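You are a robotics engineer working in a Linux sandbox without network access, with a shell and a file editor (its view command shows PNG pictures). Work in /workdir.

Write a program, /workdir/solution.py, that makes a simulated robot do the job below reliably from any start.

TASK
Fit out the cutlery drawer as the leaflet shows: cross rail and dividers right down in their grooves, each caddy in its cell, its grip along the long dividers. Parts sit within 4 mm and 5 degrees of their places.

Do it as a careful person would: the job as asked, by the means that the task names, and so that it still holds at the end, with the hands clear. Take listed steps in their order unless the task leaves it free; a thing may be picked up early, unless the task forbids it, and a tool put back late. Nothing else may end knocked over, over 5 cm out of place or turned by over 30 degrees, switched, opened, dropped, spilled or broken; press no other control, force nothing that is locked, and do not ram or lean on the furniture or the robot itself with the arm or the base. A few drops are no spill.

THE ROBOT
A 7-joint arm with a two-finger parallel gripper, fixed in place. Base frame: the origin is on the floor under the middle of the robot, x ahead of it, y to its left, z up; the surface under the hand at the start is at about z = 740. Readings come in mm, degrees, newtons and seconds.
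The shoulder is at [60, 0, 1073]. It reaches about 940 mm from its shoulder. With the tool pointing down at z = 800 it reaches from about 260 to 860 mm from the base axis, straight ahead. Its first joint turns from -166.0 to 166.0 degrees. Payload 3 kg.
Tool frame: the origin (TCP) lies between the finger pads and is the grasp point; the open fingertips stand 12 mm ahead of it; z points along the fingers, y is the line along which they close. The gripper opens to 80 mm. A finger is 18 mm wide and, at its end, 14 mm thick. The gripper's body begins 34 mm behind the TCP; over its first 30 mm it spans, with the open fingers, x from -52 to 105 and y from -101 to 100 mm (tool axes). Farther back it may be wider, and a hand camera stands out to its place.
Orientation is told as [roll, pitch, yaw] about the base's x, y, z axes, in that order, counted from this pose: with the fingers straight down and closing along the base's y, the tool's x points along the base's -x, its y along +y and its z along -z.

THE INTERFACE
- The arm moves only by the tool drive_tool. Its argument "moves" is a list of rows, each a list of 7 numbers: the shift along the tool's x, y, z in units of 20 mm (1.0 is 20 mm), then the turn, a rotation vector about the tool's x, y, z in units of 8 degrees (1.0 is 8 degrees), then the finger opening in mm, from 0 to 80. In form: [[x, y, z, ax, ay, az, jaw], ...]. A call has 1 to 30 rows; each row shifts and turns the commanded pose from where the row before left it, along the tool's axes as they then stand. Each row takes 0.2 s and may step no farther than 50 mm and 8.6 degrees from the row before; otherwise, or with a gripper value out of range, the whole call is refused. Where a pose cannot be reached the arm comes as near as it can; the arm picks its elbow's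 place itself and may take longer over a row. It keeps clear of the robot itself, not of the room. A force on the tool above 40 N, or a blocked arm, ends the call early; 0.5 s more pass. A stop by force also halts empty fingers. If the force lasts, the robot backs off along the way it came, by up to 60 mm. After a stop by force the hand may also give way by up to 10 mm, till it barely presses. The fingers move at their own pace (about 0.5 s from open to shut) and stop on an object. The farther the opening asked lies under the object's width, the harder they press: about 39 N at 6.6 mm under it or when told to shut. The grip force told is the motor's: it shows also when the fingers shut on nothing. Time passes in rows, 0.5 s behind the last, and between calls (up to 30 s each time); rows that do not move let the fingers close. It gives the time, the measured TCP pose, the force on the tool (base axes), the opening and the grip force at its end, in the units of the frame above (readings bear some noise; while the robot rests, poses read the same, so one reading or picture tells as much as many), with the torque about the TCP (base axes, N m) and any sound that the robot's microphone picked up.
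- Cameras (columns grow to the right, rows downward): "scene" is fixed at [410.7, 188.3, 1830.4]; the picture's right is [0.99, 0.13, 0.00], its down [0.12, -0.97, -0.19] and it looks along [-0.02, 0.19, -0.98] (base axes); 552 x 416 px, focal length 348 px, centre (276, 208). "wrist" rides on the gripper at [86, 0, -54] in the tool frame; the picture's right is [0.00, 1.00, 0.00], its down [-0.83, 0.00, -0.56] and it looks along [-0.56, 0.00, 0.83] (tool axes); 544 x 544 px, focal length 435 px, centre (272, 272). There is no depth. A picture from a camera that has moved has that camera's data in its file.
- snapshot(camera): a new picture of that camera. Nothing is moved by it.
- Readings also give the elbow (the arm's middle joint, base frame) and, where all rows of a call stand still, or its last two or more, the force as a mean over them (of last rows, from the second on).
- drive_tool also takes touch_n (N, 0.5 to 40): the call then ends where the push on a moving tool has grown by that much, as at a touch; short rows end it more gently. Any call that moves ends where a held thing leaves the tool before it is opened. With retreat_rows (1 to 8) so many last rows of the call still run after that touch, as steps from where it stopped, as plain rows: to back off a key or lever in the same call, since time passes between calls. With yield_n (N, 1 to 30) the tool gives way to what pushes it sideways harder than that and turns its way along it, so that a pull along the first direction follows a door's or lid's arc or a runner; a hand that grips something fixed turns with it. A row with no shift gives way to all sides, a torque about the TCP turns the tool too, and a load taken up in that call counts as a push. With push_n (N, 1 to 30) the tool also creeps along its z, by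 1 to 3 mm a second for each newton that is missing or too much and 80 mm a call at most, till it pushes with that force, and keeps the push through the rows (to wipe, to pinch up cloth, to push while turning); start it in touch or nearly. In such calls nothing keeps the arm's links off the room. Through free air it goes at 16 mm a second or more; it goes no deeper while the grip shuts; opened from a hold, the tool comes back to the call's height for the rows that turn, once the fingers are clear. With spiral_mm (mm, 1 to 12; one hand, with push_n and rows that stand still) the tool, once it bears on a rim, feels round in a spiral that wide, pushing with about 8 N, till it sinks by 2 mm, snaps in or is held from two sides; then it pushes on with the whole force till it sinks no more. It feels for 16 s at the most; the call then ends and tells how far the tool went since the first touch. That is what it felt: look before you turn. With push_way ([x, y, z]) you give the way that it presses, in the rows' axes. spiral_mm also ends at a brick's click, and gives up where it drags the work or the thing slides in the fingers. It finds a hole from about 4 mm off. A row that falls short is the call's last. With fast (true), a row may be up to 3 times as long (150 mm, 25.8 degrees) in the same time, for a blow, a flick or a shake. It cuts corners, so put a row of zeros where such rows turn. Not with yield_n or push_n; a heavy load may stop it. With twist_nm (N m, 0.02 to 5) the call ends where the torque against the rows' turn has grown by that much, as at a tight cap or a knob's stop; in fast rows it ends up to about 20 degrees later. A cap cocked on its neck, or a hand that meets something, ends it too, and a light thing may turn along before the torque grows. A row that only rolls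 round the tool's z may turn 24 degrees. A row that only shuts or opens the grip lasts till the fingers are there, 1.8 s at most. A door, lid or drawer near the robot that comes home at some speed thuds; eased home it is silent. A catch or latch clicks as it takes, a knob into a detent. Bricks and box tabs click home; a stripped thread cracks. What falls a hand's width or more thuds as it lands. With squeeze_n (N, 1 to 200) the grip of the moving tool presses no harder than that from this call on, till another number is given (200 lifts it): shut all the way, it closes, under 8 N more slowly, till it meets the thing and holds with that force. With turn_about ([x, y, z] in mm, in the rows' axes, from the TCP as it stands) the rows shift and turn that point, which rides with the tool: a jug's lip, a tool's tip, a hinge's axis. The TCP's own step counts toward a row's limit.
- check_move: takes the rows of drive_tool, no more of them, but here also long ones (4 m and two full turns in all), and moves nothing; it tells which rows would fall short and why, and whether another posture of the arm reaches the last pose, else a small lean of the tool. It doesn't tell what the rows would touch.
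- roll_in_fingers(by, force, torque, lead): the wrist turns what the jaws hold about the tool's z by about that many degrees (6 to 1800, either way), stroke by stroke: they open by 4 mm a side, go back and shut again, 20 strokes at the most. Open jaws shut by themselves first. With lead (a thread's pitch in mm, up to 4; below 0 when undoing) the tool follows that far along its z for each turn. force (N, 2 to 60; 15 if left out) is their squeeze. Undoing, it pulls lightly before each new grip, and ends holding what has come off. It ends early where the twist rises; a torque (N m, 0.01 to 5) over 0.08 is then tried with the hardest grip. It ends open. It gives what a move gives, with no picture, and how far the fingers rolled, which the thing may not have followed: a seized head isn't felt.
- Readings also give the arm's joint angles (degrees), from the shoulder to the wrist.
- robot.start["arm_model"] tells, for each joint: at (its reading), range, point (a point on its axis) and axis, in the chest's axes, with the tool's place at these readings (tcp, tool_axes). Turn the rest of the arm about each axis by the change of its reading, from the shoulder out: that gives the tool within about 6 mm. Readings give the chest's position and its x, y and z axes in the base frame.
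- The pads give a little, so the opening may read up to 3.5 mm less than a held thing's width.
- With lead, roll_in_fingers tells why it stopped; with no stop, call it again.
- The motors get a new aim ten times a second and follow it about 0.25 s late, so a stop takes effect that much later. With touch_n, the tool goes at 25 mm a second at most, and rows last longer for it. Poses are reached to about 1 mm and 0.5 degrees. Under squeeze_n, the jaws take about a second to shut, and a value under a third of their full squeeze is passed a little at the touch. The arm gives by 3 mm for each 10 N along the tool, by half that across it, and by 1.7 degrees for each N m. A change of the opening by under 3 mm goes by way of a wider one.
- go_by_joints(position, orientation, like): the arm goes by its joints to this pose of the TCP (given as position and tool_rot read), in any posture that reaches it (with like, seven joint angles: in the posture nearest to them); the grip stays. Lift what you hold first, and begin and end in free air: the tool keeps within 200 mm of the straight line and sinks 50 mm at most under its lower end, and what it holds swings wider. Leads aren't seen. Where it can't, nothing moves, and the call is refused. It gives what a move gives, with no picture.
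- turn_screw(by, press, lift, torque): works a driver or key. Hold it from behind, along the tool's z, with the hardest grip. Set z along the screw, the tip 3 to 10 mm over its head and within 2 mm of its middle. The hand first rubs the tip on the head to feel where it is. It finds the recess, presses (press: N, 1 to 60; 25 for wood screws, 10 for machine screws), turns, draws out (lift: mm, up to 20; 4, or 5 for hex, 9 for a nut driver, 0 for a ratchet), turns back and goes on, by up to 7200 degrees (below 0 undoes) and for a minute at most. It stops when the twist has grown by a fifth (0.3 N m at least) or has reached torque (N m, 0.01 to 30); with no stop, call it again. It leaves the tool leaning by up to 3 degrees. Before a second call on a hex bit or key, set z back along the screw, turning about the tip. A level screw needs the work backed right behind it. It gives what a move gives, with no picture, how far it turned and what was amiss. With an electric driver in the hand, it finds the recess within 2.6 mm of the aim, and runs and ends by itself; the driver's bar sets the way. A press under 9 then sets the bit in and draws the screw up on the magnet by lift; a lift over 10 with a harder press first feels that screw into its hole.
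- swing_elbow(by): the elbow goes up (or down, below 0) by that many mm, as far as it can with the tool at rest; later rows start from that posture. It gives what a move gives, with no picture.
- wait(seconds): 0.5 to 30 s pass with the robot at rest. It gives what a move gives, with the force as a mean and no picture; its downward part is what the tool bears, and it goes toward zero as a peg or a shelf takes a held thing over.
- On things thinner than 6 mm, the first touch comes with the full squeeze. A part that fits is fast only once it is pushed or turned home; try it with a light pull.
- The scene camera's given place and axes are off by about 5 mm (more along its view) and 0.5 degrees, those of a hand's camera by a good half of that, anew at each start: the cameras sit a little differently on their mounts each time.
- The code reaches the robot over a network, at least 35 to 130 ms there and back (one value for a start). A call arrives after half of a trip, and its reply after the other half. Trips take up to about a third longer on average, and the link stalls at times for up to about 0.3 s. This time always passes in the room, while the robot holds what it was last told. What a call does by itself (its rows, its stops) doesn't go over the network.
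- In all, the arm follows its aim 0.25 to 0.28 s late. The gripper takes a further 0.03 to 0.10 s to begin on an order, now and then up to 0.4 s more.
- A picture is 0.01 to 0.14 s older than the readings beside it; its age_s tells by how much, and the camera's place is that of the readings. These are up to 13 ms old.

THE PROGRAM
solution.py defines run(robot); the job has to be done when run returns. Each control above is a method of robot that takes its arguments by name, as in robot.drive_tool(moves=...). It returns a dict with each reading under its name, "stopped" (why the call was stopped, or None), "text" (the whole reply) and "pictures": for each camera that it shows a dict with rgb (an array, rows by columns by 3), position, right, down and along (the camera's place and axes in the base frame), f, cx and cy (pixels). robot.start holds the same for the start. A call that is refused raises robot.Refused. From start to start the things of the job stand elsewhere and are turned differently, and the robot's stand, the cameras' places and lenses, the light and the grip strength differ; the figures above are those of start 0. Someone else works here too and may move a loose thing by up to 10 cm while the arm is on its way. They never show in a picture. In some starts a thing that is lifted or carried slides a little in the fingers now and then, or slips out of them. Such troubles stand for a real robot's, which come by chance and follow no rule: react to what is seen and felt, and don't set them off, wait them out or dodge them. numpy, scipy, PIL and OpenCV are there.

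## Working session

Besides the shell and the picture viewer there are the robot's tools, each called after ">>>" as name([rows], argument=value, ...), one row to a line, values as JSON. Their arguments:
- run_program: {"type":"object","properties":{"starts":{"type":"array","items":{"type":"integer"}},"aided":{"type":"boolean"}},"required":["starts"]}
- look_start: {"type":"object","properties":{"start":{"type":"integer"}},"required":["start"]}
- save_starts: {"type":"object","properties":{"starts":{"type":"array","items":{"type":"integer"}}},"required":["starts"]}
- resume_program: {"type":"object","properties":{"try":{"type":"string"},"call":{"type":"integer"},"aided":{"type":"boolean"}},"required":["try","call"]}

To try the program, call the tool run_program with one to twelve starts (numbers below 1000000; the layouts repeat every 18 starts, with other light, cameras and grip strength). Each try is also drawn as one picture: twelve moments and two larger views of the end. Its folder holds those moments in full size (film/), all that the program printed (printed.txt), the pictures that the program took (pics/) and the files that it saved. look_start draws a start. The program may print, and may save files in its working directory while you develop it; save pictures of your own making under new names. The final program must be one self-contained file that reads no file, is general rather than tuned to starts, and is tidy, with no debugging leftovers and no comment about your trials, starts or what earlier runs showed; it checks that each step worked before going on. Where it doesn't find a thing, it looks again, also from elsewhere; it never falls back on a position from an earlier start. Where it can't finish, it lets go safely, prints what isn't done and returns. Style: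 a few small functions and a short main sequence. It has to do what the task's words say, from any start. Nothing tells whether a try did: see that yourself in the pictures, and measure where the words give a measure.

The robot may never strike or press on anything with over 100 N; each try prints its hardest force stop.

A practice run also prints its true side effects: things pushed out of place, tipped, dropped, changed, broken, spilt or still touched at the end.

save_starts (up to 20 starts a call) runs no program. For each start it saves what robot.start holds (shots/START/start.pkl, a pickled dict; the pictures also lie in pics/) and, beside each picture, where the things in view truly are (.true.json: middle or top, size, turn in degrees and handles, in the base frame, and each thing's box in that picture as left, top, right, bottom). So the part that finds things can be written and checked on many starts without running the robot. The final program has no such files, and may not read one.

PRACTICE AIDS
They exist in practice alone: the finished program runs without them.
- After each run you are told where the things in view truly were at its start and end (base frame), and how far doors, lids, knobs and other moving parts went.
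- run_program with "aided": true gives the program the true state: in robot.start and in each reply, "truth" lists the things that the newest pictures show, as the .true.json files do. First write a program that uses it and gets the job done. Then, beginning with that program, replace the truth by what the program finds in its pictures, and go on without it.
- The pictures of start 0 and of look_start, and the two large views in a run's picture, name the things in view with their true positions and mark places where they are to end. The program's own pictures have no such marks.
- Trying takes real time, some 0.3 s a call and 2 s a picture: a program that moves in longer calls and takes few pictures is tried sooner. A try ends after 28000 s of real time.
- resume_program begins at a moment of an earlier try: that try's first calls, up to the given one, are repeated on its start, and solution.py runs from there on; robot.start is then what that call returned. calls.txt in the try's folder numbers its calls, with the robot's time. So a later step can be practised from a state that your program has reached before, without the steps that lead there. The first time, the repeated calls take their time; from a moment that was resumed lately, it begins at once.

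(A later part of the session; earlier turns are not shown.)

```bash
cd /workdir; cat src/a_vision.py
```

```text
"""Fit out the cutlery drawer: cross rail, long dividers, short dividers, caddies.

Every thing is a set of boxes whose edges are matched against the pictures.
Poses are 4x4 matrices in the base frame; units are mm, degrees and newtons.
"""
import functools
import itertools

import cv2
import numpy as np
from scipy import fft
from scipy.spatial.transform import Rotation


# ---------------------------------------------------------------- poses

def pose(xyz=(0, 0, 0), yaw=0, pitch=0, roll=0):
    T = np.eye(4)
    T[:3, :3] = Rotation.from_euler("xyz", [roll, pitch, yaw], degrees=True).as_matrix()
    T[:3, 3] = xyz
    return T


def motion(v):
    """The pose(s) given by a shift and a rotation vector, six numbers each."""
    v = np.asarray(v, float)
    T = np.tile(np.eye(4), v.shape[:-1] + (1, 1))
    T[..., :3, :3] = Rotation.from_rotvec(v[..., 3:], degrees=True).as_matrix()
    T[..., :3, 3] = v[..., :3]
    return T


def offset(A, B):
    """The shift and rotation vector that take pose A to pose B, in A's axes."""
    T = inv(A) @ B
    return np.r_[T[:3, 3], Rotation.from_matrix(T[:3, :3]).as_rotvec(degrees=True)]


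def apply(T, points):
    return np.swapaxes(T[..., :3, :3] @ np.swapaxes(points, -1, -2) + T[..., :3, 3:], -1, -2)


def heading(T):
    return np.degrees(np.arctan2(T[1, 0], T[0, 0]))


def tilt(T):
    return np.degrees(np.arccos(np.clip(T[..., 2, 2], -1, 1)))


def raised(T, dz):
    return pose((0, 0, dz)) @ T


inv = np.linalg.inv
norm = np.linalg.norm
HALF_TURN = pose(yaw=180)
UPSIDE_DOWN = pose((0, 0, 50), roll=180)


# ---------------------------------------------------------------- shapes

class Shape:
    """Boxes (x0, x1, y0, y1, z0, z1), and points along the edges of their union."""

    def __init__(self, name, boxes, levels=(), ignore=None):
        self.name, self.levels = name, levels
        self.boxes = np.sort(np.array(boxes, float).reshape(-1, 3, 2)).transpose(0, 2, 1)
        self.low, self.high = self.boxes[:, 0].min(0), self.boxes[:, 1].max(0)
        samples = []
        for (lo, hi), axis, i, j in itertools.product(self.boxes, range(3), (0, 1), (0, 1)):
            count = max(3, int((hi - lo)[axis] / 3))
            for t in (np.arange(count) + 0.5) / count:
                samples.append([lo + (hi - lo) * np.roll([t, i, j], axis), np.eye(3)[axis]])
        points, along = np.array(samples).transpose(1, 0, 2)
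        filled = sum(self.contains(points + i * np.roll(along, 1, 1) + j * np.roll(along, 2, 1))
                     for i in (-0.05, 0.05) for j in (-0.05, 0.05))
        keep = (filled % 2 == 1) & ~(ignore(*points.T) if ignore else np.False_)
        self.points, self.along = points[keep], along[keep]
        self.centre, self.radius = (self.low + self.high) / 2, norm(self.high - self.low) / 2
        self.whole = Shape(name, boxes, levels) if ignore else self

    def contains(self, points):
        p = points[:, None]
        return ((p > self.boxes[:, 0]) & (p < self.boxes[:, 1])).all(2).any(1)

    def hides(self, points, eye):
        """Which points are hidden from the eye by this shape, all in the shape's frame."""
        ray = (eye - points).T / norm(eye - points, axis=1) + 1e-9
        a, b = (np.ascontiguousarray(self.boxes.transpose(1, 2, 0))[..., None] - points.T.copy()[:, None]) / ray[:, None]
        return (np.maximum(a, b).min(0) - np.minimum(a, b).max(0).clip(0) > 0.3).any(0)


PITCH, RAIL_Y, SHORT_Y, CELL_Y = 66, 68, -40, 103     # the drawer's grid; its front is at -y
FLOOR, RIM, PANEL, BOARD = 8.5, 61.8, 84.5, 9         # heights over the table


def spans(end, gaps):
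    """The stretches of -end..end that are left between 9 mm gaps."""
    return np.r_[-end, np.add.outer(gaps, [-4.5, 4.5]).ravel(), end].reshape(-1, 2)


def drawer_boxes():
    boxes = [(-140, 140, -146, 146, 0, FLOOR), (-147, 147, -164, -146, 0, PANEL)]
    for s in (-1, 1):
        boxes += [(132 * s, 140 * s, -146, 146, FLOOR, RIM), (-140, 140, 138 * s, 146 * s, FLOOR, RIM)]
        boxes += [(*x, 134.2 * s, 139 * s, FLOOR, RIM) for x in spans(132, [-PITCH, 0, PITCH])]
        boxes += [(128.2 * s, 133 * s, *y, FLOOR, RIM) for y in spans(138, [SHORT_Y, RAIL_Y])]
    return boxes


# A part's x runs along its length (a caddy's: along its grip); its origin is the middle of its foot.
DRAWER = Shape("drawer", drawer_boxes(), (RIM, PANEL, FLOOR), lambda x, y, z: z < 3)
RAIL = Shape("cross rail", [(-131.2, 131.2, -4, 4, 0, 24.7)]
             + [(*x, -4, 4, 24.7, 50) for x in spans(131.2, [-PITCH, 0, PITCH])], (50,),
             lambda x, y, z: z < 17)
LONG = Shape("long divider", [(-137.2, 137.2, -2, 2, 25.5, 50), (-137.2, SHORT_Y - 4.5, -4, 4, 0, 50),
                              (SHORT_Y - 4.5, SHORT_Y + 4.5, -2, 2, 0, 50),
                              (SHORT_Y + 4.5, RAIL_Y - 4.7, -4, 4, 0, 50),
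                              (RAIL_Y - 4.7, RAIL_Y + 4.7, -4, 4, 25.5, 50),
                              (RAIL_Y + 4.7, 137.2, -4, 4, 0, 50)], (50,), lambda x, y, z: z < 17)
SHORT = Shape("short divider", [(-30.2, 30.2, -4, 4, 0, 50)], (50,), lambda x, y, z: z < 17)
CADDY = Shape("caddy", [(-27.4, 27.4, -25.4, 25.4, 2, 8), (-26, 26, -2, 2, 8, 52)]
              + [(-29.4, 29.4, 25.4 * s, 27.4 * s, 20, 34) for s in (-1, 1)]
              + [(27.4 * s, 29.4 * s, -27.4, 27.4, 20, 34) for s in (-1, 1)]
              + [(26 * s, 27.4 * s, -25.4, 25.4, 8, 20) for s in (-1, 1)]
              + [(-27.4, 27.4, 24 * s, 25.4 * s, 8, 20) for s in (-1, 1)], (34, 52),
              lambda x, y, z: (z > 2) & (z < 22) | (abs(x) > 22) & (abs(y) > 20))


class Thing:
    def __init__(self, shape, T, colour=None):
        self.shape, self.T, self.colour = shape, T, colour

    def middle(self):
        return apply(self.T, self.shape.centre[None])[0]

    def lowest(self):
        return apply(self.T, self.shape.whole.points)[:, 2].min()

    def touches(self, other):
        return norm(self.middle() - other.middle()) < self.shape.radius + other.shape.radius and any(
            a.shape.contains(apply(inv(a.T) @ b.T, b.shape.whole.points)).any() for a, b in ((self, other), (other, self)))


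# ---------------------------------------------------------------- pictures

def edge_field(image):
    """Edge strength (0 to 1) with the doubled angle of the edge's normal, as complex numbers."""
    gx, gy = (cv2.Sobel(image, cv2.CV_32F, *d, scale=1 / 8) for d in ((1, 0), (0, 1)))
    field = ((gx + 1j * gy) ** 2).sum(2)
    return field / (abs(field) + 0.15 ** 2)


def blurred(field, sigma):
    return cv2.GaussianBlur(field.real.copy(), (0, 0), sigma) + 1j * cv2.GaussianBlur(field.imag.copy(), (0, 0), sigma)


def sample(image, uv):
    uv = (uv - 0.5).astype(np.float32)
    return cv2.remap(image, uv[..., 0], uv[..., 1], cv2.INTER_CUBIC, borderMode=cv2.BORDER_REPLICATE)


class View:
    """A picture, its camera, the camera's error on its mount, and what rides in front of it."""

    def __init__(self, picture, mount=np.eye(4), riders=()):
        self.rgb = np.asarray(picture["rgb"], np.float32)
        self.image = cv2.GaussianBlur(np.sqrt(self.rgb * (100 / self.rgb.mean()) + 4), (0, 0), 0.7)
        self.f, self.centre = picture["f"], np.array([picture["cx"], picture["cy"]])
        self.stated = pose(picture["position"])
        self.stated[:3, :3] = Rotation.from_matrix(
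            np.array([picture["right"], picture["down"], picture["along"]]).T).as_matrix()
        self.T, self.riders = self.stated @ mount, list(riders)
        self.field = edge_field(self.image)
        self.blurred = functools.cache(functools.partial(blurred, self.field))
        self.redness = 2 * np.log(self.image[..., 0] / self.image[..., 1])

    def project(self, points, camera=None):
        p = apply(inv(self.T if camera is None else camera), points)
        return p[..., :2] / p[..., 2:].clip(1) * self.f + self.centre

    def pixels(self, points):
        """Rows and columns of points; -1 or the picture's size for those outside it."""
        u, v = np.moveaxis(np.floor(self.project(points)).astype(int).clip(-1, self.rgb.shape[1::-1]), -1, 0)
        return v, u

    def sees(self, points, things=()):
        uv = self.project(points)
        seen = ((uv > 5) & (uv < np.array(self.rgb.shape[1::-1]) - 5)).all(1)
        for thing in [*self.riders, *things]:
            local = apply(inv(thing.T), np.vstack([points[seen], self.T[:3, 3]]))
            seen[seen] = ~thing.shape.hides(local[:-1], local[-1])
        return seen

    def edges_of(self, thing, others=()):
        """The thing's edge points that are in plain view, and a second point 1 mm along each edge."""
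        a, b = thing.shape.points, thing.shape.points + thing.shape.along
        length = norm(self.project(apply(thing.T, b)) - self.project(apply(thing.T, a)), axis=1)
        scale = self.f / norm(apply(thing.T, a) - self.T[:3, 3], axis=1)
        seen = self.sees(apply(thing.T, a), [thing, *others]) & (length > 0.25 * scale)
        return a[seen], b[seen]

    def trace(self, thing, others, reach):
        """Seeks the picture's edges within reach pixels of the thing's: points, pixels, normals, weights."""
        a, b = self.edges_of(thing, others)
        if not len(a):
            return a, np.zeros((0, 2)), np.zeros((0, 2)), np.zeros(0)
        uv = self.project(apply(thing.T, a))
        along = self.project(apply(thing.T, b)) - uv
        along /= norm(along, axis=1)[:, None]
        normal = along[:, ::-1] * [-1, 1]
        steps = np.arange(-reach - 1, reach + 1.1, 0.5)
        line = uv[:, None] + steps[:, None] * normal[:, None]
        profile = sum(sample(self.image, line + k * along[:, None]) for k in (-1.5, 0, 1.5)) / 3
        slope = norm(profile[:, 2:] - profile[:, :-2], axis=2)
        before, here, after, steps = slope[:, :-2], slope[:, 1:-1], slope[:, 2:], steps[2:-2]
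        peaks = here * (here > before) * (here >= after) * (here > 0.12)
        best = np.arange(len(a)), (peaks * np.exp(-(steps / reach) ** 2)).argmax(1)
        shift = steps[best[1]] + ((after - before) / (8 * here - 4 * before - 4 * after).clip(1e-6))[best].clip(-1, 1)
        return a, uv + shift[:, None] * normal, normal, (peaks[best] / 0.5).clip(0, 1)


# ---------------------------------------------------------------- matching

def scan(views, shape, foot, centre, radius, cell=1.5, count=6):
    """The likeliest level poses of a shape that stands at height foot within radius of centre."""
    size = fft.next_fast_len(int(2 * (radius + norm(shape.high[:2])) / cell))
    axis = (np.arange(size) - size // 2) * cell
    xy = np.stack(np.meshgrid(axis, axis), -1)
    layers = []
    for level in shape.levels:
        plane = np.dstack([xy + centre[:2], np.full((size, size), foot + level)])
        field, shown = 0, 0
        for view in views:
            seen = view.sees(plane[::4, ::4].reshape(-1, 3)).reshape(plane[::4, ::4].shape[:2])
            seen = seen.repeat(4, 0).repeat(4, 1)[:size, :size]
            field, shown = field + seen * edge_field(sample(view.image, view.project(plane))), shown + seen
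        on_level = (abs(shape.points[:, 2] - level) < 0.1) & (shape.along[:, 2] == 0)
        layers.append((fft.fft2((field / shown.clip(1)).astype(np.complex64)),
                       shape.points[on_level, :2] @ [1, 1j], shape.along[on_level, :2] @ [1j, -1]))
    best, best_yaw = np.zeros((size, size)), np.zeros((size, size))
    for yaw in np.arange(0, 360 if shape is DRAWER else 180, min(5, np.degrees(1.5 * cell / shape.high[0]))):
        turn, spectrum = np.exp(1j * np.radians(yaw)), 0
        for field, points, normals in layers:
            template, at = np.zeros((size, size), np.complex64), np.round(points * turn / cell)
            np.add.at(template, (at.imag.astype(int), at.real.astype(int)), (normals * turn) ** 2)
            spectrum = spectrum + field * fft.fft2(template).conj()
        score = fft.ifft2(spectrum).real
        best_yaw[score > best] = yaw
        best = np.maximum(best, score)
    peak = (best == cv2.dilate(best, np.ones((7, 7)))) & (best > 0) & (norm(xy, axis=2) < radius)
    order = np.argsort(-best[peak])[:count]
    return [pose((*(p + centre[:2]), foot), yaw) for p, yaw in zip(xy[peak][order], best_yaw[peak][order])]


def wander(views, thing, spread, others=(), blurs=(4, 3, 2, 1.5, 1, 1)):
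    """Random search for a better pose, within about spread (mm, degrees) of the thing's."""
    rng, spread = np.random.default_rng(0), np.array(spread, float)
    pivot = pose((0, 0, thing.shape.levels[0]))
    for blur in blurs:
        steps = rng.normal(size=(500, 6)) * spread
        steps[0] = 0
        poses, score = thing.T @ pivot @ motion(steps) @ inv(pivot), np.zeros(len(steps))
        for view in views:
            a, b = view.edges_of(thing, others)
            a, b = a[::len(a) // 150 + 1], b[::len(a) // 150 + 1]
            uv = view.project(apply(poses, a))
            along = (view.project(apply(poses, b)) - uv) @ [1, 1j]
            u, v = (uv.astype(int).clip(0, np.array(view.rgb.shape[1::-1]) - 1)).transpose(2, 0, 1)
            score -= (view.blurred(blur)[v, u] * along.conj() / along).real.sum(1)
        order = np.argsort(-score)
        thing.T, spread = poses[order[0]], 0.4 * spread + 0.4 * steps[order[:15]].std(0)


def fit(views, thing, spread, others=(), reaches=(4, 3, 2, 2), mount_spread=None):
    """Least-squares fit of the thing's pose, and with mount_spread also of the camera's mount.

    Returns the share of the thing's visible edges that the pictures bear out.
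    """
    start = thing.T
    spread = np.r_[spread, mount_spread or [1e-6] * 6]
    free = np.flatnonzero(spread > 1e-5)
    for reach in reaches:
        traces = [view.trace(thing, others, reach) for view in views]
        weight = np.concatenate([trace[3] for trace in traces])
        if len(weight) < 12:
            return 0

        def misses(x):
            T, shift = thing.T @ motion(x[:6]), motion(x[6:])
            return np.concatenate([((view.project(apply(T, points), view.T @ shift) - uv) * normal).sum(1)
                                   for view, (points, uv, normal, _) in zip(views, traces)])

        x, miss = np.zeros(12), misses(np.zeros(12))
        J = np.array([(misses(0.01 * np.eye(12)[k]) - miss) / 0.01 for k in free]).T
        drift = np.r_[offset(start, thing.T), offset(views[0].stated, views[0].T)][free]
        for _ in range(6):
            w = weight / (1 + ((miss + J @ x[free]) / (reach / 4)) ** 2)
            x[free] = -np.linalg.solve(J.T * w @ J + np.diag(spread[free] ** -2.0),
                                       J.T * w @ miss + drift / spread[free] ** 2)
        thing.T = thing.T @ motion(x[:6])
        for view in views:
            view.T = view.T @ motion(x[6:])
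    return np.mean((abs(miss + J @ x[free]) < 0.9) * np.sqrt(weight))
```

```bash
cd /workdir; cat src/b_arm.py src/c_find.py src/c_seat.py
```

```text
# ---------------------------------------------------------------- the arm
# The hand's frame lies at the TCP and stands upright when the fingers point down:
# the wrist camera sits at its -x and looks towards its +x.

SHOULDER = np.array([60, 0, 1073])
TOOL_AXES = np.array([-1, 1, -1, -1, 1, -1])
CAMERA = pose((-86.4, 0, 54.4), yaw=90, roll=145.84)
FINGER = Shape("finger", [(-11, 11, -1, 20, -13, 10), (-13, 13, 2, 32, 10, 45)])


class Trouble(Exception):
    """A step did not work."""


def bearing(point):
    return np.degrees(np.arctan2(point[1] - SHOULDER[1], point[0] - SHOULDER[0]))


def lean(H):
    """The rotation vector by which a hand pose leans from the upright."""
    return np.degrees(np.array([-H[1, 2], H[0, 2], 0]) / np.sinc(tilt(H) / 180))


def twist(H):
    """How far a hand pose is turned about its own axis from the middle of the wrist's range."""
    return (heading(motion([0, 0, 0, *-lean(H)]) @ H) - bearing(H[:3, 3]) + 135) % 360 - 180


def reachable(H, slack=0):
    up = H[:3, 2]
    arm = H[:3, 3] + 207 * up - SHOULDER
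    return (225 < np.hypot(arm @ up, norm(np.cross(arm, up)) - 88) < 706 + slack
            and norm((H[:3, 3] - SHOULDER)[:2]) > 250 and abs(twist(H)) < 156 + slack)


def between(A, B, step, turn=8.3):
    """Hand poses on the way from A to B, at most step mm and turn degrees apart."""
    a, b = (np.r_[H[:3, 3], lean(H), twist(H) + bearing(H[:3, 3]) + 45] for H in (A, B))
    count = int(max(norm((b - a)[:3]) / step, (norm((b - a)[3:6]) + abs(b - a)[6]) / turn)) + 1
    return [motion(v[:6]) @ pose(yaw=v[6]) for v in np.linspace(a, b, count + 1)[1:]]


def fingers(H, jaw, shape=FINGER):
    return [Thing(shape, H @ pose(yaw=turn) @ pose((0, jaw / 2, 0))) for turn in (0, 180)]


class Arm:
    """Hand poses are told as the wrist camera has them; the pose readings are put right to match."""

    def __init__(self, robot):
        self.robot, self.jaw, self.mount, self.gaps = robot, 80, np.eye(4), [np.zeros(6)]
        self.note(robot.start)
        self.aim = self.home = self.H

    def note(self, reading):
        self.told = pose(reading["position"], *reading["tool_rot"][::-1])
        gap = np.median(self.gaps, 0)
        self.H = pose(self.told[:3, 3]) @ motion(gap) @ pose(-self.told[:3, 3]) @ self.told
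        self.wrench = np.array([reading.get("mean force", reading["ft_force"]), reading["wrist_torque"]])
        self.width, self.stopped = reading["gripper_width"], reading["stopped"]

    def rows(self, path, rest=0):
        rows = [offset(a, b) * TOOL_AXES / [20, 20, 20, 8, 8, 8] for a, b in zip([self.aim, *path], path)]
        return [[*map(float, row), float(self.jaw)] for row in rows + [np.zeros(6)] * rest]

    def can_follow(self, poses):
        path = [H for A, B in zip([self.aim, *poses], poses) for H in between(A, B, 400, 40)]
        return "would fall short" not in self.robot.check_move(moves=self.rows(path[:30]))

    def drive(self, path, rest=2, **options):
        """Leads the aim through a list of hand poses and rests; False if the robot stopped early."""
        rows = self.rows(path, rest)
        for first in range(0, len(rows), 30):
            self.note(self.robot.drive_tool(moves=rows[first:first + 30], **options))
            if self.stopped:
                self.aim = self.H
                return False
        self.aim = [self.aim, *path][-1]
        return True

    def move(self, H, step=45, **options):
        self.aim = self.H
        return self.drive(between(self.H, H, step), **options)

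    def go(self, H, exact=False, step=45):
        """Moves through free air."""
        for _ in range(4):
            if not self.move(H, step):
                raise Trouble(f"the arm was stopped: {self.stopped}")
            miss = offset(self.H, H)
            if norm(miss[:3]) < (0.9 if exact else 8) and norm(miss[3:]) < (0.45 if exact else 3):
                return
        if norm(miss[:3]) > 8 or norm(miss[3:]) > 3:
            raise Trouble("the arm can't reach its aim")

    def set_jaw(self, jaw):
        self.jaw = jaw
        self.drive([], rest=3)

    def snap(self):
        view = View(self.robot.snapshot(camera="wrist")["pictures"]["wrist"], self.mount)
        view.hand = view.stated @ inv(CAMERA)
        view.riders = fingers(view.hand, self.width)
        self.gaps.append(offset(pose(self.told[:3, 3]), view.hand @ inv(self.told) @ pose(self.told[:3, 3])))
        return view

    def look(self, point, distance, turn, slope):
        """A picture of a point from that far, heading turn degrees off the arm's own way and slope degrees down."""
        changes = sorted(itertools.product(range(-120, 121, 10), range(-40, 31, 5)), key=lambda way: abs(way[0]) / 3 + abs(way[1]))
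        poses = (pose(point, bearing(point) + turn + more, pitch=max(35, slope + steeper) - 55.8)
                 @ pose(-distance * CAMERA[:3, 2] - CAMERA[:3, 3]) for more, steeper in changes)
        H = next(filter(reachable, poses), self.H)
        self.go(H)
        return self.snap()


# ---------------------------------------------------------------- finding things

def drawer_guesses(arm):
    """Poses that the scene camera suggests for the drawer, from pictures with the arm in different places."""
    for side in (0, -50, 50):
        if side:
            arm.go(pose(SHOULDER, bearing(arm.home[:3, 3]) + side) @ pose((400, 0, 80), 45))
        scene = View(arm.robot.snapshot(camera="scene")["pictures"]["scene"])
        yield from scan([scene], DRAWER, 740, SHOULDER, 900, cell=4, count=2)


def find_drawer(arm, placed=(), guesses=()):
    """Finds the drawer and, from the same pictures, how the wrist camera sits on its mount."""
    for guess in itertools.chain(guesses, drawer_guesses(arm)):
        middle = guess[:3, 3] + [0, 0, RIM / 2]
        views = [arm.look(middle, 400, 0, 85)]
        found = []
        for turn in (np.eye(4), HALF_TURN):
            drawer = Thing(DRAWER, guess @ turn)
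            wander(views, drawer, [10, 10, 4, 0, 0, 1.5], blurs=(8, 6, 4, 3, 2, 1.5))
            inside = [Thing(part.shape, drawer.T @ part.T) for part in placed]
            found.append((fit(views, drawer, [5, 5, 5, 0, 0, 2], inside), drawer, inside))
        quality, drawer, inside = max(found, key=lambda option: option[0])
        print('drawer', [round(float(f[0]), 2) for f in found])
        if quality < 0.55:
            continue
        views += [arm.look(middle, *spot) for spot in ((330, -80, 65), (330, 0, 58), (330, 90, 60), (360, 175, 70))]
        quality = fit(views, drawer, [9, 9, 9, 0, 0, 3], inside, reaches=(12, 8, 6, 4, 3, 2, 2),
                      mount_spread=[3, 3, 3, 0.3, 0.3, 0.3])
        if quality > 0.55:
            drawer.redness = redness(views, drawer)
            arm.mount = inv(views[0].stated) @ views[0].T
            print('drawer', quality, drawer.T[:3, 3], heading(drawer.T), 'mount', offset(np.eye(4), arm.mount))
            return drawer
    raise Trouble("the drawer isn't found")


def redness(views, thing, others=()):
    """How much more red than green a thing is, by the middle of what is in view of it."""
    shape = thing.shape
    core = shape.centre + (shape.points - shape.centre) * (0.95 if shape is DRAWER else 0.8)
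    core = apply(thing.T, core[shape.points[:, 2] == RIM] if shape is DRAWER else core)
    values = np.concatenate([view.redness[view.pixels(core[view.sees(core, others)])] for view in views])
    return np.median(values) if len(values) else 0


def over_drawer(drawer, point, margin):
    x, y, _ = apply(inv(drawer.T), point[None])[0]
    return abs(x) < 140 + margin and -164 - margin < y < 146 + margin


class Search:
    """Looks for parts of one shape in pictures of one spot, apart from the things that are known."""

    def __init__(self, views, shape, spot, known):
        self.views, self.shape, self.spot, self.known = views, shape, spot, list(known)
        self.drawer, self.table = known[0], known[0].T[2, 3]
        self.chance = np.random.default_rng(0)
        self.probe = self.chance.permutation(len(shape.whole.points))[:60]
        tints = [view.redness - self.drawer.redness for view in views]
        self.colours = [np.pad(np.clip(-1 - tint / 0.06 if shape is CADDY else 1 + tint / 0.12, 0, 1), (0, 1)) for tint in tints]

    def edge_maps(self, reach):
        """For each view and each of 12 directions, how strong an unexplained edge lies within reach pixels."""
        disc = cv2.getStructuringElement(cv2.MORPH_ELLIPSE, (2 * reach + 1,) * 2)
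        maps = []
        for view in self.views:
            explained = np.zeros(view.field.shape, np.uint8)
            for thing in self.known:
                points, _ = view.edges_of(Thing(thing.shape.whole, thing.T), self.known)
                explained[view.pixels(apply(thing.T, points))] = 1
            field = blurred(view.field * (1 - cv2.dilate(explained, np.ones((5, 5)))), 1)
            strength, turn = abs(field), np.angle(-field)
            layers = (strength * np.exp(4 * np.cos(turn - k * np.pi / 6) - 4) for k in range(12))
            maps.append(np.array([np.pad(cv2.blur(cv2.dilate(layer, disc), (reach, reach)), (0, 1)) for layer in layers]))
        return maps

    def support(self, maps, a, b):
        """How well each view bears out edges at points a that run towards points b."""
        turns = (np.round(np.angle((view.project(b) - view.project(a)) @ [1, 1j]) * 12 / np.pi) for view in self.views)
        return np.array([layers[(turn.astype(int) % 12, *view.pixels(a))].mean(-1)
                         for view, layers, turn in zip(self.views, maps, turns)])

    def rate(self, maps, poses):
        """How well poses of the shape agree with the edges and colours in the pictures."""
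        points, along, centre = self.shape.whole.points[self.probe], self.shape.whole.along[self.probe], self.shape.centre
        core = apply(poses, centre + 0.8 * (points - centre))
        colour = np.max([colours[view.pixels(core)].mean(-1) for view, colours in zip(self.views, self.colours)], 0)
        return colour * self.support(maps, apply(poses, points), apply(poses, points + along)).mean(0)

    def lines(self):
        """The straight edges in space on which the views agree best, as pairs of ends."""
        heights = self.table + np.array([(h, h + d) for h in range(0, 120, 2) for d in range(-72, 73, 3)])
        maps, found, least = self.edge_maps(1), [], 20 + self.shape.radius / 5
        for view, colours in zip(self.views, self.colours):
            grey = cv2.normalize(view.image.sum(2), None, 0, 255, cv2.NORM_MINMAX, cv2.CV_8U)
            for ends in cv2.createLineSegmentDetector(quant=1).detect(grey)[0].reshape(-1, 2, 2) + 0.5:
                u, v = ends.mean(0).astype(int)
                rays = np.c_[(ends - view.centre) / view.f, [1, 1]] @ view.T[:3, :3].T
                a, b = (view.T[:3, 3] + rays[k] * (heights[:, [k]] - view.T[2, 3]) / rays[k, 2] for k in (0, 1))
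                length = norm(b - a, axis=1)
                slope = abs(b - a)[:, 2] / length
                keep = (length > least) & (slope < 0.35) & (norm((a + b) / 2 - self.spot, axis=1) < 260)
                if keep.any() and colours[max(v - 3, 0):v + 4, max(u - 3, 0):u + 4].max() > 0.7:
                    points = np.linspace(a[keep], b[keep], 10, axis=1)
                    score = self.support(maps, points, points + (b - a)[keep, None] / 100).mean(0) - 0.3 * slope[keep]
                    best = score.argmax()
                    found.append((score[best] * min(length[keep][best], 3 * least) ** 0.5, points[best, [0, -1]]))
        return [ends for _, ends in sorted(found, key=lambda line: -line[0])[:90]]

    def laid_along(self, maps, a, b, count=1500):
        """The best pose of those that lay some edge of the shape along the line from a to b."""
        shape, run = self.shape.whole, (b - a) / norm(b - a)
        pick = self.chance.integers(len(shape.points), size=count)
        x = shape.along[pick] * self.chance.choice([-1, 1], (count, 1))
        own = np.tile(np.eye(4), (count, 1, 1))
        own[:, :3] = np.stack([x, np.roll(x, 1, 1), abs(np.roll(x, 2, 1)), shape.points[pick]], 2)
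        line = pose((a + b) / 2, np.degrees(np.arctan2(run[1], run[0])), -np.degrees(np.arcsin(run[2])))
        poses = line @ motion(np.outer(self.chance.uniform(-180, 180, count), np.eye(6)[3])) @ inv(own)
        foot = apply(poses, shape.points[self.probe])[..., 2].min(1) - self.table
        return poses[(self.rate(maps, poses) * (foot > -5) * (foot < 90)).argmax()]

    def study(self, T, standing):
        """The part that best explains the pictures near pose T, with how well it does so."""
        shape, size = self.shape, self.shape.high[0]
        if not standing:
            spread, hold = [3, 2, 2, 6, 100 / size, 100 / size], [9, 9, 9, 20, 9, 9]
        elif shape is CADDY:
            spread, hold = [2, 2, 4, 6, 6, 3], [5, 5, 5, 8, 8, 5]
        else:
            spread, hold = [4, 1.5, 1, 0, 0, 30 / size], [5, 5, 2, 0.3, 0.3, 2]
        turns = [np.eye(4), pose(yaw=90)] if shape is CADDY else [np.eye(4)] if shape is SHORT else [
            turn @ flip for turn in (np.eye(4), HALF_TURN) for flip in [np.eye(4), UPSIDE_DOWN][:1 if standing else 2]]
        found = []
        for kind, turn in itertools.product([shape] if size < 50 else [RAIL, LONG], turns):
            part = Thing(kind if standing else kind.whole, T @ turn)
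            wander(self.views, part, spread, self.known, blurs=(2.5, 2, 1.5, 1, 1))
            part.quality, part.shape = fit(self.views, part, hold, self.known, reaches=(3, 2, 2)), kind
            found.append(part)
        part = max(found, key=lambda part: part.quality)
        tint = redness(self.views, part, self.known) - self.drawer.redness
        part.colour = "green" if tint < -0.4 else "white" if tint < -0.08 else "wood"
        part.tint, part.all = tint, [round(float(p.quality), 2) for p in found]
        return part

    def best_of(self, poses, standing):
        """The parts that turn out to be at some of the guessed poses."""
        found = []
        while len(poses):
            tries, maps = [], self.edge_maps(1)
            for T in poses[np.argsort(-self.rate(self.edge_maps(3), poses))]:
                if len(tries) < 4 and not any(norm(offset(T, other)) < 12 for other in tries):
                    tries.append(T)
            parts = [self.study(T, standing) for T in tries]
            for part in parts:
                part.rating = self.rate(maps, part.T[None])[0]
                part.merit = part.quality * part.rating
            part = max(parts, key=lambda part: part.merit)
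            DEBUG.append(parts)
            if part.merit < (0.22 if standing or self.shape is not CADDY else 0.17) or part.quality < 0.5:
                break
            found.append(part)
            self.known.append(part)
            poses = poses[norm(apply(poses, part.shape.centre[None])[:, 0] - part.middle(), axis=1) > 15]
        return found

    def standing(self, inside):
        """The parts that stand on the table or on a board and, if asked for, inside the drawer."""
        poses = scan(self.views, self.shape, self.table + (6 if self.shape is CADDY else BOARD), self.spot, 280, count=600)
        return self.best_of(np.array([T for T in poses if inside or not over_drawer(self.drawer, T[:3, 3], 8)]), True)

    def lying(self, guess):
        """The parts that lie anyhow."""
        maps = self.edge_maps(3)
        return self.best_of(np.array([guess, *(self.laid_along(maps, *ends) for ends in self.lines())]), False)


DEBUG = []


# ---------------------------------------------------------------- putting a part in by feel

class Seating:
    """Lowers a held part into its home. Places and loads are told for the two ends of its foot."""

    def __init__(self, arm, shape, home, grip):
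        self.arm, self.shape, self.home, self.grip, self.half = arm, shape, home, grip, shape.high[0]
        self.rim = 50 if shape is SHORT else RIM - FLOOR
        self.margin = 2 + self.half / 70
        self.want, self.trim = np.array([[0, 0, self.rim + self.margin + 2]] * 2), np.zeros((2, 3))

    def hand(self):
        a, b = self.want + self.trim
        _, yaw, rise = np.degrees((b - a) / (2 * self.half))
        return self.home @ pose((a + b) / 2, yaw, -rise) @ inv(self.grip)

    def step(self):
        """Goes to the wanted place, feels the loads, and gives way to those from the side."""
        arm, corners = self.arm, np.array([[-self.half, 0, 0], [self.half, 0, 0]])
        arm.drive([self.hand()], rest=4, touch_n=20)
        T = inv(self.home) @ arm.H @ self.grip
        self.at = apply(T, corners) - corners
        force, torque = (arm.wrench - self.free) @ self.home[:3, :3]
        torque = 1000 * torque + np.cross(apply(inv(self.home), arm.H[None, :3, 3])[0] - T[:3, 3], force)
        self.load = force / 2 + np.outer([-1, 1], [0, torque[2], -torque[1]]) / (2 * max(self.half, 100))
        self.side = np.c_[[force[0]] * 2, self.load[:, 1]] * [abs(force[0]) > 1.5, abs(self.load[:, 1]).max() > 0.9]
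        if VERBOSE:
            print('     want', self.want.ravel(), 'at', self.at.ravel(), 'load', self.load.ravel(), arm.stopped or '')
        miss = self.want - self.at
        miss[:, 0] = miss[:, 0].mean()
        self.want[:, :2] += (self.side * [0.15, 0.3]).clip(-0.7, 0.7)
        if not self.side.any() and self.load[:, 2].sum() < 1:
            self.trim += 0.6 * miss * (abs(miss).max(0) > [0.55, 0.55, 1])

    def sink(self, ends, depth, edges=()):
        """Lowers the given ends to a height; False where they meet something before."""
        for _ in range(40):
            height = self.want[ends, 2].max()
            below = max((edge + self.margin for edge in edges if edge - self.margin - 2 < height), default=height)
            if norm(self.side) < 3:
                self.want[ends, 2] = max(depth, height - np.clip(height - below, 1.5, 8))
            self.step()
            if self.load[ends, 2].max() > 0.9 + 0.5 * norm(self.side) + 0.9 * (self.half < 50):
                return False
            if self.at[ends, 2].max() < depth + 1.5:
                return True
        return False

    def work_in(self, ends, depth, edges=()):
        """Lowers the given ends; where they meet an edge, lifts them and tries a little beside."""
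        start = self.want.copy()
        away = (0 in ends) - (1 in ends)
        for count, (along, across) in enumerate(TRIALS):
            if self.sink(ends, depth, edges) or self.at[:, 2].max() < 10:
                print('   ', ends, 'in after', count)
                return
            if away:
                depth = min(depth, self.at[ends[0], 2] - self.margin)
            self.want[ends, 2] += 3.5
            self.step()
            self.want[:, 0] = start[:, 0] + along if not away else np.clip(self.want[:, 0] + 0.5 * away, -2.5, 2.5)
            self.want[ends, 1] = start[ends, 1] + across
            self.step()
        raise Trouble(f"the {self.shape.name} won't go in")

    def run(self):
        self.arm.go(self.hand())
        self.arm.drive([], rest=6)
        self.free = self.arm.wrench
        self.step()
        self.step()
        if self.shape is not CADDY:
            for end, away in ((0, 0.7), (1, -0.3)):
                self.want[:, 0] = away * self.half / 100
                self.work_in([end], self.rim - self.margin - 1.5)
        self.want[:, 0] = self.want[:, 0] / 2
        self.work_in([0, 1], -6, {LONG: [24.7, 0], CADDY: [self.rim, 50, 0]}.get(self.shape, [0]))
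        self.want[:, 2] -= 1.5
        self.step()
        print('    seated', self.at.ravel(), self.load.ravel())


TRIALS = [(along, across * size) for size in (0.7, 1.2, 1.8)
          for along, across in ((0, 1), (0, -1), (size, 0), (-size, 0), (size, -1), (-size, 1))]
```

```bash
cd /workdir; ls runs | tail -12; cat dev/dump.py; head -c 3500 runs/023_start12/log.txt; echo ------; head -c 3500 runs/023_start3/log.txt
```

```text
022_start22
022_start23
022_start24
022_start25
023_start11
023_start12
023_start13
023_start16
023_start3
023_start4
023_start5
023_start8
import sys,pickle,cv2,numpy as np
from PIL import Image,ImageDraw
# usage: dump.py run out cols scale idx...
run,out,cols,sc=sys.argv[1],sys.argv[2],int(sys.argv[3]),float(sys.argv[4])
log=pickle.load(open(f'runs/{run}/log.pkl','rb'))
idx=[int(i) for i in sys.argv[5:]] or range(len(log))
S=int(544*sc);M=Image.new('RGB',(S*cols,S*((len(idx)+cols-1)//cols)))
for k,i in enumerate(idx):
    a=log[i][1]['rgb'];a=np.asarray(a if a.ndim==3 else cv2.imdecode(a,1),float);im=Image.fromarray(np.clip(a*110/a.mean(),0,255).astype('uint8')).resize((S,S),Image.LANCZOS)
    ImageDraw.Draw(im).text((4,4),str(i),fill=(0,255,255));M.paste(im,(k%cols*S,k//cols*S))
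M.save(out);print(len(log))
#0
#1
drawer [0.8, 0.95]
#2
#3
#4
#5
drawer 0.9245265 [405.7 441.9 739.6] -45.84548500626212 mount [-1.7 -1. -4.9 -0.1 -0.1 -0.2]
#6
#7
#8
seek cross rail False [('cr', 'wo', 84, 59, array([209.6, 563.9, 773.8]), 0), ('lo', 'wo', 89, 47, array([173.8, 598.8, 773.3]), 0), ('lo', 'wo', 95, 42, array([137.9, 633.6, 773.1]), 0), ('lo', 'wo', 86, 45, array([102.1, 668.4, 772.8]), 0)]
#9
close 1 0.92 [209.5 563.5 773.6] 1.2074182697257333e-06 moved [ 0.4 0.2 -0.2 -0. -0.1 0. ]
PART cross rail wood
grip 7.6 [-0.1 0.2 -0. 0. -0. 0. ]
#10
held [ 15.7 -1. -29.1 -0.2 0. -180. ]
#11
#12
width 7.6 marks [3.9 4. 4. 0.2 0.3 0. ]
drawer 0.81 [ 0.1 0.2 0. 0. 0. -0.1]
want [ 0. 0. 59.2 0. 0. 59.2] at [ 0.1 0.5 58.8 0.1 0.3 59.3] load [ 0. 0.1 -0.3 0. -0.1 0.1]
want [ 0. 0. 59.2 0. 0. 59.2] at [ 0.1 0.5 58.7 0.1 0.3 59.2] load [ 0.1 0.1 -0.1 0.1 -0.3 0.1]
want [ 0.9 0. 57.7 0.9 0. 59.2] at [ 1.1 0.5 56.1 1.1 0.3 58.8] load [ 0.1 0.1 -0.2 0.1 0.1 -0. ]
want [ 0.9 0. 56.2 0.9 0. 59.2] at [ 1.2 0.6 56.1 1.2 0.4 58.8] load [-0.1 0.1 -0. -0.1 -0.1 0.2]
want [ 0.9 0. 54.7 0.9 0. 59.2] at [ 1.2 0.4 54.9 1.2 0.1 57.6] load [ 0. -0.1 -0.1 0. -0.1 -0.1]
want [ 0.9 0. 53.2 0.9 0. 59.2] at [ 1.4 0.6 53. 1.3 0.3 60.3] load [ 0. -0. -0. 0. -0.2 0.1]
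want [ 0.9 0. 51.7 0.9 0. 59.2] at [ 1.6 -0.3 52.5 1.5 -0.1 58.9] load [-0. 1. 0.5 -0. -0.3 -0.1]
want [ 0.9 0.3 50.2 0.9 -0.1 59.2] at [ 1.8 0.3 49.8 1.7 0.1 58.5] load [ 0.1 0.7 0.1 0.1 -0.1 -0.1]
want [ 0.9 0.3 48.7 0.9 -0.1 59.2] at [ 0.9 -0.4 48.3 0.7 -0.2 59.2] load [-0.1 1.5 0.4 -0.1 -0. -0.1]
[0] in after 0
want [-0.4 0.8 48.7 -0.4 -0.1 57.7] at [ 0.3 0.2 48.5 0.2 0.5 57.6] load [-0.1 0.1 -0.1 -0.1 -0.1 0.1]
want [-0.4 0.8 48.7 -0.4 -0.1 56.2] at [-0.6 0.4 48. -0.7 0.6 56.2] load [ 0.2 0.2 0.1 0.2 -0.1 0.2]
want [-0.4 0.8 48.7 -0.4 -0.1 54.7] at [-0.5 0.3 47.8 -0.6 0.5 54.2] load [ 0.1 0.1 -0. 0.1 -0.1 0.2]
want [-0.4 0.8 48.7 -0.4 -0.1 53.2] at [-0.5 0.8 49. -0.5 -1.3 53.6] load [-0.2 0.1 0.1 -0.2 -0. 0.7]
want [-0.4 0.8 48.7 -0.4 -0.1 51.7] at [-0.4 0.8 48.9 -0.5 -1.2 53.5] load [-0.3 -0. -0.3 -0.3 -0.5 3.2]
want [-0.4 0.8 48.7 -0.4 -0.1 55.2] at [-0.4 0.6 48.6 -0.5 0.4 55.4] load [ 0. 0.3 0. 0. -0.2 -0. ]
want [-0.9 0.8 48.7 -0.9 0.6 55.2] at [-0.4 0.6 48.6 -0.5 0.4 55.4] load [ 0. 0.1 0. 0. -0.2 0. ]
want [-0.9 0.8 48.7 -0.9 0.6 53.7] at [-0.8 0.7 49. -0.9 -0. 54.5] load [ 0.8 0.5 -0.2 0.8 0.1 0.2]
want [-0.6 0.8 48.7 -0.6 0.6 52.2] at [-0.8 0.7 48.9 -0.9 0.9 52.1] load [ 0.6 0.3 -0.5 0.6 -0.1 -0. ]
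want [-0.6 0.8 48.7 -0.6 0.6 50.7] at [-0.8 0.7 48.9 -0.9 0.9 52.1] load [ 0.3 0.1 -0.6 0.3 -0.2 -0. ]
want [-0.6 0.8 48.7 -0.6 0.6 49.2] at [-0.9 0.8 48.9 -0.9 0.5 48.9] load [ 0.3 0.2 0.2 0.3 -0.1 0. ]
[1] in after 1
want [-0.3 0.8 41.2 -0.3 0.6 41.2] at [-0.9 0.5 41. -0.9 0.8 41.4] load [ 0. 0.1 0. 0. -0.2 0.2]
want [-0.3 0.8 33.2 -0.3 0.6 33.2] at [-0.9 0.7 33.2 -0.9 0.9 33.2] load [ 0. 0.1 -0.1 0. -0.2 0. ]
want [-0.3 0.8 25.2 -0.3 0.6 25.2] at [-0.7 0.6 25. -0.7 0.8 25. ] load [ 0. 0.1 -0. 0. -0.4 0.1]
want [-0.3 0.8 17.2 -0.3 0.6 17.2] at [-1. 0.5 16.3 -1. 0.3 16.7] load [ 0.6 0.2 0. 0.6 -0.1 -0.1]
want [-0.3 0.8 9.2 -0.3 0.6 9.2] at [-0.8 0.6 9.1 -0.8 0.3 9.1] load [-0.1 1.1 0.2 -0.1 0.8 0.1]
want [-0.3 1.1 3.9 -0.3 0.8 3.9] at [0.2 0.6 3.7 0.2 0.8 3.7] load [ 0.1 -0. 0.1 0.1 0.2 0. ]
want [-0.3 1.1 2.4 -0.3 0.8 2.4] at [0.2 0.6 2.4 0.2 0.8 2.4] load [ 0. 0.1 -0.2 0. -0.2 0.2]
want [-0.3 1.1 0.9 -0.3 0.8 0.9] at [-0.1 0.6 1.2 -0.1 0.8 1.2] load [-0.1 0.1 0. -0.1 0. -0. ]
want [-0.3 1.1 -0.6 -0.3 0.8 -0.6] at ------
#0
#1
drawer [0.86, 0.7]
#2
#3
#4
#5
drawer 0.8314941 [405.6 447.8 740.2] -42.68941418525223 mount [ 1.4 -1.1 -1.5 -0. -0.2 0.2]
#6
#7
#8
seek cross rail False [('cr', 'wo', 83, 59, array([194. , 565.2, 774.8]), 0), ('lo', 'wo', 91, 46, array([159.3, 600.9, 774.9]), 0), ('lo', 'wo', 82, 42, array([123.9, 636.6, 774.4]), 0), ('lo', 'wo', 82, 44, array([ 89.1, 672.1, 774.1]), 0)]
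#9
close 1 0.84 [194.5 565. 774.2] 8.537736462515939e-07 moved [ 0.2 -0.5 -0.6 -0. 0.1 -0.1]
PART cross rail wood
grip 7.9 [ 0. 0.1 0.1 0. 0. -0. ]
#10
held [ 15.9 0.2 -26.6 0. 0.1 -0. ]
DROP 10 12
TROUBLE the test drop
#11
#12
drawer 0.82 [-0. 0.2 0. 0. 0. -0. ]
#13
#14
#15
seek cross rail True [('cr', 'wo', 79, 58, array([385.8, 485. , 784.2]), 95), ('cr', 'wo', 82, 27, array([314.5, 342.2, 779.8]), 176)]
#16
#17
#18
rating 0.54367894
close 3 0.92 [385.6 484.9 784.4] 96.65743720604014 moved [ 0.1 0.8 -0.3 1.6 -0.2 -0.2]
PART cross rail wood
turn 50 18.092522041047562 55.00000000000002 [ -0. 2. 25. -87.8 23.5 -23.5] [-127.9 -114. 139.2 -66.8 -72.9 -72.9]
grip 49.8 [ 0.3 0. -0.3 0. 0.1 -0. ]
set down [-1.3 -0.4 1.1 0.2 0.1 -0.3] [-0.6 -0.4 0.3 0. -0. 0. ]
turn 8 60.12579874174726 30.00000000000008 [ 5. 0. 46.7 0. 30. 0. ] [ -0. -154. 84.5 0. 0. 0. ]
grip 0.2 [-0. 0. -0.1 0. 0. -0. ]
TROUBLE the fingers missed the cross rail
#19
#20
drawer 0.85 [-0.3 -0.2 0. 0. 0. -0. ]
#21
#22
#23
seek cross rail True [('cr', 'wo', 86, 54, array([198.2, 510.1, 805.4]), 90), ('lo', 'wo', 66, 33, array([159.5, 601.8, 774.8]), 0), ('lo', 'wo', 78, 35, array([125.1, 636.9, 774.7]), 0)]
#24
#25
#26
rating 0.5215827
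close 3 0.91 [198. 509.8 805.2] 90.98675502827217 moved [ 0. 0.2 -0.3 1. -0.1 0.1]
PART cross rail wood
turn 50 30.86756303264351 55.000000000000036 [ 5. 10.7 25. -87.8 23.5 -23.5] [-127.9 -114. 139.2 -66.8 -72.9 -72.9]
grip 49.8 [-0.1 -0.1 0.1 0. -0. -0. ]
set down [-2.4 0.4 0.5 0.2 0.1 -0.1] [ 0.3 0.2 0.8 -0. 0. 0. ]
turn 8 60.125798741747275 30.000000000000107 [ 5. 0. 46.7 0. 30. 0. ] [ -0. -154. 84.5 0. 0. 0. ]
grip 0.1 [ 0.1 -0. 0.1 -0. 0. 0. ]
TROUBLE the fingers missed the cross rail
#27
#28
drawer 0.85 [ 0.2 -0. 0. 0. 0. 0. ]
#29
#30
#31
seek cross rail True [('cr', 'wo', 77, 56, array([200.9, 508.1, 805.4]), 88), ('lo', 'wo', 82, 37, array([124.9, 636.7, 775.2]), 0), ('lo', 'wo', 83, 31, array([159.6, 601.5, 775. ]), 0)]
#32
#33
#34
rating 0.5702892
close 3 0.91 [200.6 508.2 805.4] 91.50704252024674 moved [-0.4 -1.5 -0. -3.5 0.2 -0.1]
PART cross rail wood
turn 50 19.237415290429645 75.00000000000001 [ 3.4 -11.4 25. -20.5 116.4 -116.4] [-127.9 -114. 139.2 -66.8 -72.9 -72.9]
grip 49.6 [ 0. -0.2 0.1 0. 0. -0. ]
set down [-0.3 -0.1 1.3 -0. 0. 0. ] [-0.3 0.4 0.6 0. 0. 0. ]
turn 8 60.125798741747275 30.000000000000107 [ 5. 0. 46.7 0. 30. 0. ] [ -0. -154. 84.5 0. 0. 0. ]
grip 0.1 [ 0. 0.1 -0.1 0. -0. 0. ]
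TROUBLE the fingers missed the cross rail
#35
#36
drawer 0.83 [-0.1 0. 0. 0. 0. 0. ]
#37
#38
#39
seek cross rail True [('cr', 'wo', 86, 57, array([221.7, 493.6, 805.8]), 90), ('lo', 'wo', 86, 42, array([125.3, 636.5, 775.1]), 0), ('lo', 'wo', 66, 34, array([160. , 601.2, 774.9]), 0)]
#40
#41
#42
rating 0.60716474
close 3 0.89 [221.4 493.6 806.2] 91.51632019403013 moved [ 0.3 1.1 -0.2 1.5 -0.2 -0.1]
PART cross rail wood
turn 50 30.943183293138368 55.000000000000036 [ 5. 10.7 25. -87.8 23.5 -23.5] [-127.9 -114. 139.2 -66.8 -72.9 -72.9]
grip 49.5 [ 0. 0. 0. -0. 0. 0.]
set down [ 0.6 -1.5 1.4 0.1 0. 0.1] [ 0.6 0.3 1.3 -0.1 0. 0. ]
turn 8 60.125798741747275 30.000000000000107
```

```bash
cd /workdir; grep -v want runs/023_start12/log.txt | grep -v '^#' | sed -n '/DROP/,$p' | cut -c1-170 | head -40; echo; grep -v want runs/023_start3/log.txt | grep -v '^#' | grep -E 'turn|grip|set down|TROUBLE' | cut -c1-150| tail -22; for s in 4 5 13 16; do echo == $s;  grep -E 'turn|set down|TROUBLE' runs/023_start$s/log.txt | cut -c1-150; done; ls runs/023_start3 runs/023_start3/film
```

```text
DROP 2 8
TROUBLE the test drop
drawer 0.87 [-0.1 0.1 0. 0. 0. -0. ]
seek long divider True [('lo', 'wo', 85, 61, array([202.4, 586.2, 768.8]), 90), ('lo', 'wo', 95, 57, array([138.1, 632.7, 773.6]), 0), ('lo', 'wo', 85, 42, array([102.5, 
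rating 0.6139154
close 3 0.83 [202.5 586.1 769.4] 92.32037893756875 moved [ 0. -1.6 -0.1 -2.2 0. 0.1]
PART long divider wood
turn 50 10.34512401572771 85.0 [ 1.7 -11.8 25. -10.7 122. -122. ] [-128.5 -114. 145.2 -66.8 -72.9 -72.9]
grip 49.4 [-0. 0. 0.2 0.1 -0. -0. ]
set down [-8.1 0. 2.2 0.1 -0.3 -0. ] [ 0.4 0.6 0.4 0. -0. -0. ]
turn 8 50.18270287690814 40.00000000000004 [98.8 0. 45.7 0. 40. 0. ] [ 0. -154. 84.5 0. 0. -0. ]
grip 0.0 [ 0.2 0. -0.1 0. 0. -0. ]
TROUBLE the fingers missed the long divider
drawer 0.89 [-0.2 0. 0. 0. 0. 0. ]
seek long divider True [('lo', 'wo', 90, 65, array([218. , 506.5, 792.1]), 90), ('lo', 'wo', 96, 58, array([138.1, 632.7, 773.8]), 0), ('lo', 'wo', 87, 28, array([102.2, 
rating 0.62433475
close 3 0.81 [217.9 506.5 792.7] 91.35589067057225 moved [-0.1 1. -0.1 1.1 0. -0. ]
PART long divider wood
turn 50 47.12369717186146 55.000000000000036 [ -0. 2. 25. -87.8 23.5 -23.5] [-128.5 -114. 145.2 -66.8 -72.9 -72.9]
grip 49.7 [ 0. 0. 0.4 -0. -0.1 -0. ]
set down [-0.3 -0. 0.5 -0.4 0.1 0.1] [-0.2 -0.4 1.7 -0. 0. -0. ]
turn 8 50.182702876908145 40.00000000000005 [98.8 0. 45.7 0. 40. 0. ] [ -0. -154. 84.5 0. 0. 0. ]
grip 0.2 [ 0. -0.1 0. 0. -0. -0. ]
TROUBLE the fingers missed the long divider
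drawer 0.87 [ 0.2 -0. 0. 0. 0. -0.1]
seek long divider True [('lo', 'wo', 92, 58, array([214.3, 511.7, 805. ]), 90), ('lo', 'wo', 74, 43, array([138. , 633. , 773.3]), 0)]
rating 0.5820722
close 3 0.9 [214.4 511.8 805.1] 90.84892254042829 moved [0. 0.4 0.1 0.8 0. 0.1]
PART long divider wood
turn 50 30.963223238732024 55.00000000000004 [ 5. 10.7 25. -87.8 23.5 -23.5] [-128.5 -114. 145.2 -66.8 -72.9 -72.9]
grip 49.3 [-0.3 0. -0.1 -0. -0. -0. ]
set down [ 0.8 1.6 1.3 0.3 0.2 -0.2] [-0.2 0.2 1.2 0. 0. 0. ]
turn 8 50.18270287690815 40.000000000000064 [98.8 0. 45.7 0. 40. 0. ] [ -0. -154. 84.5 0. 0. 0. ]
grip 0.0 [-0.2 0.1 -0. 0. 0. -0. ]
TROUBLE the fingers missed the long divider
drawer 0.88 [0. 0.1 0. 0. 0. 0.1]
seek long divider True [('lo', 'wo', 92, 60, array([208.3, 509.2, 805. ]), 90), ('lo', 'wo', 71, 44, array([137.9, 633.2, 773.1]), 0), ('lo', 'wo', 93, 41, array([102.2, 
rating 0.53692466
close 3 0.89 [208.2 509.4 805.1] 91.18167950538303 moved [ 0.2 0.4 0.1 0.6 -0. -0. ]
PART long divider wood

turn 8 60.125798741747275 30.000000000000107 [ 5. 0. 46.7 0. 30. 0. ] [ -0. -154. 84.5 0. 0. 0. ]
grip 0.1 [ 0. 0.1 -0.1 0. -0. 0. ]
TROUBLE the fingers missed the cross rail
turn 50 30.943183293138368 55.000000000000036 [ 5. 10.7 25. -87.8 23.5 -23.5] [-127.9 -114. 139.2 -66.8 -72.9 -72.9]
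grip 49.5 [ 0. 0. 0. -0. 0. 0.]
set down [ 0.6 -1.5 1.4 0.1 0. 0.1] [ 0.6 0.3 1.3 -0.1 0. 0. ]
turn 8 60.125798741747275 30.000000000000107 [ 5. 0. 46.7 0. 30. 0. ] [ -0. -154. 84.5 0. 0. 0. ]
grip 0.0 [ 0.2 -0.1 0.1 0. -0. -0. ]
TROUBLE the fingers missed the cross rail
turn 50 30.945087651294855 55.00000000000004 [ 5. 10.7 25. -87.8 23.5 -23.5] [-127.9 -114. 139.2 -66.8 -72.9 -72.9]
grip 49.6 [ 0.1 0. 0.1 0. -0. -0. ]
set down [ 0.5 -1.1 0.3 0.3 0. 0.3] [ 0.2 -0.3 0.6 -0.1 -0. -0. ]
turn 8 60.12579874174728 30.000000000000117 [ 5. 0. 46.7 0. 30. 0. ] [ -0. -154. 84.5 0. 0. -0. ]
grip 0.0 [-0.2 0.1 0. 0. -0. -0. ]
TROUBLE the fingers missed the cross rail
turn 50 19.287660998952855 75.00000000000003 [ 3.4 -11.4 25. -20.5 116.4 -116.4] [-127.9 -114. 139.2 -66.8 -72.9 -72.9]
grip 49.8 [-0. 0.1 0.2 0. 0. 0. ]
set down [-1.3 0. 0.4 0.1 -0.3 0.3] [ 0.1 0.1 0.4 -0. -0.1 -0. ]
turn 8 60.12579874174728 30.00000000000013 [ 5. 0. 46.7 0. 30. 0. ] [ 0. -154. 84.5 0. 0. 0. ]
grip 7.5 [-0. 0.1 0.1 0. 0. -0. ]
set down [-0.4 1. 1.5 -0.1 -0. -0.1] [ 0. -0.7 0.3 -0.1 -0.1 0. ]
grip 7.5 [-0.1 -0. 0.1 -0. -0. -0. ]
== 4
TROUBLE the test drop
== 5
TROUBLE the test drop
== 13
TROUBLE the test drop
TROUBLE the long divider slid in the fingers
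set down [-1.3 0.6 -0.1 -0.1 0.3 -0.1] [-0.3 -0.3 1. -0.1 -0.1 -0. ]
== 16
TROUBLE the test drop
runs/023_start3:
calls.txt
film
film.png
log.pkl
log.txt
pics
printed.txt
solution.py

runs/023_start3/film:
00_0s.png
01_22s.png
02_63s.png
03_123s.png
04_156s.png
05_197s.png
06_285s.png
07_391s.png
08_487s.png
09_652s.png
10_828s.png
11_973s.png
```

```bash
cd /workdir; python3 dev/dump.py 023_start3 /tmp/a.png 4 0.6 16 17 18 19 20 24 25 26
```

```text
65
```

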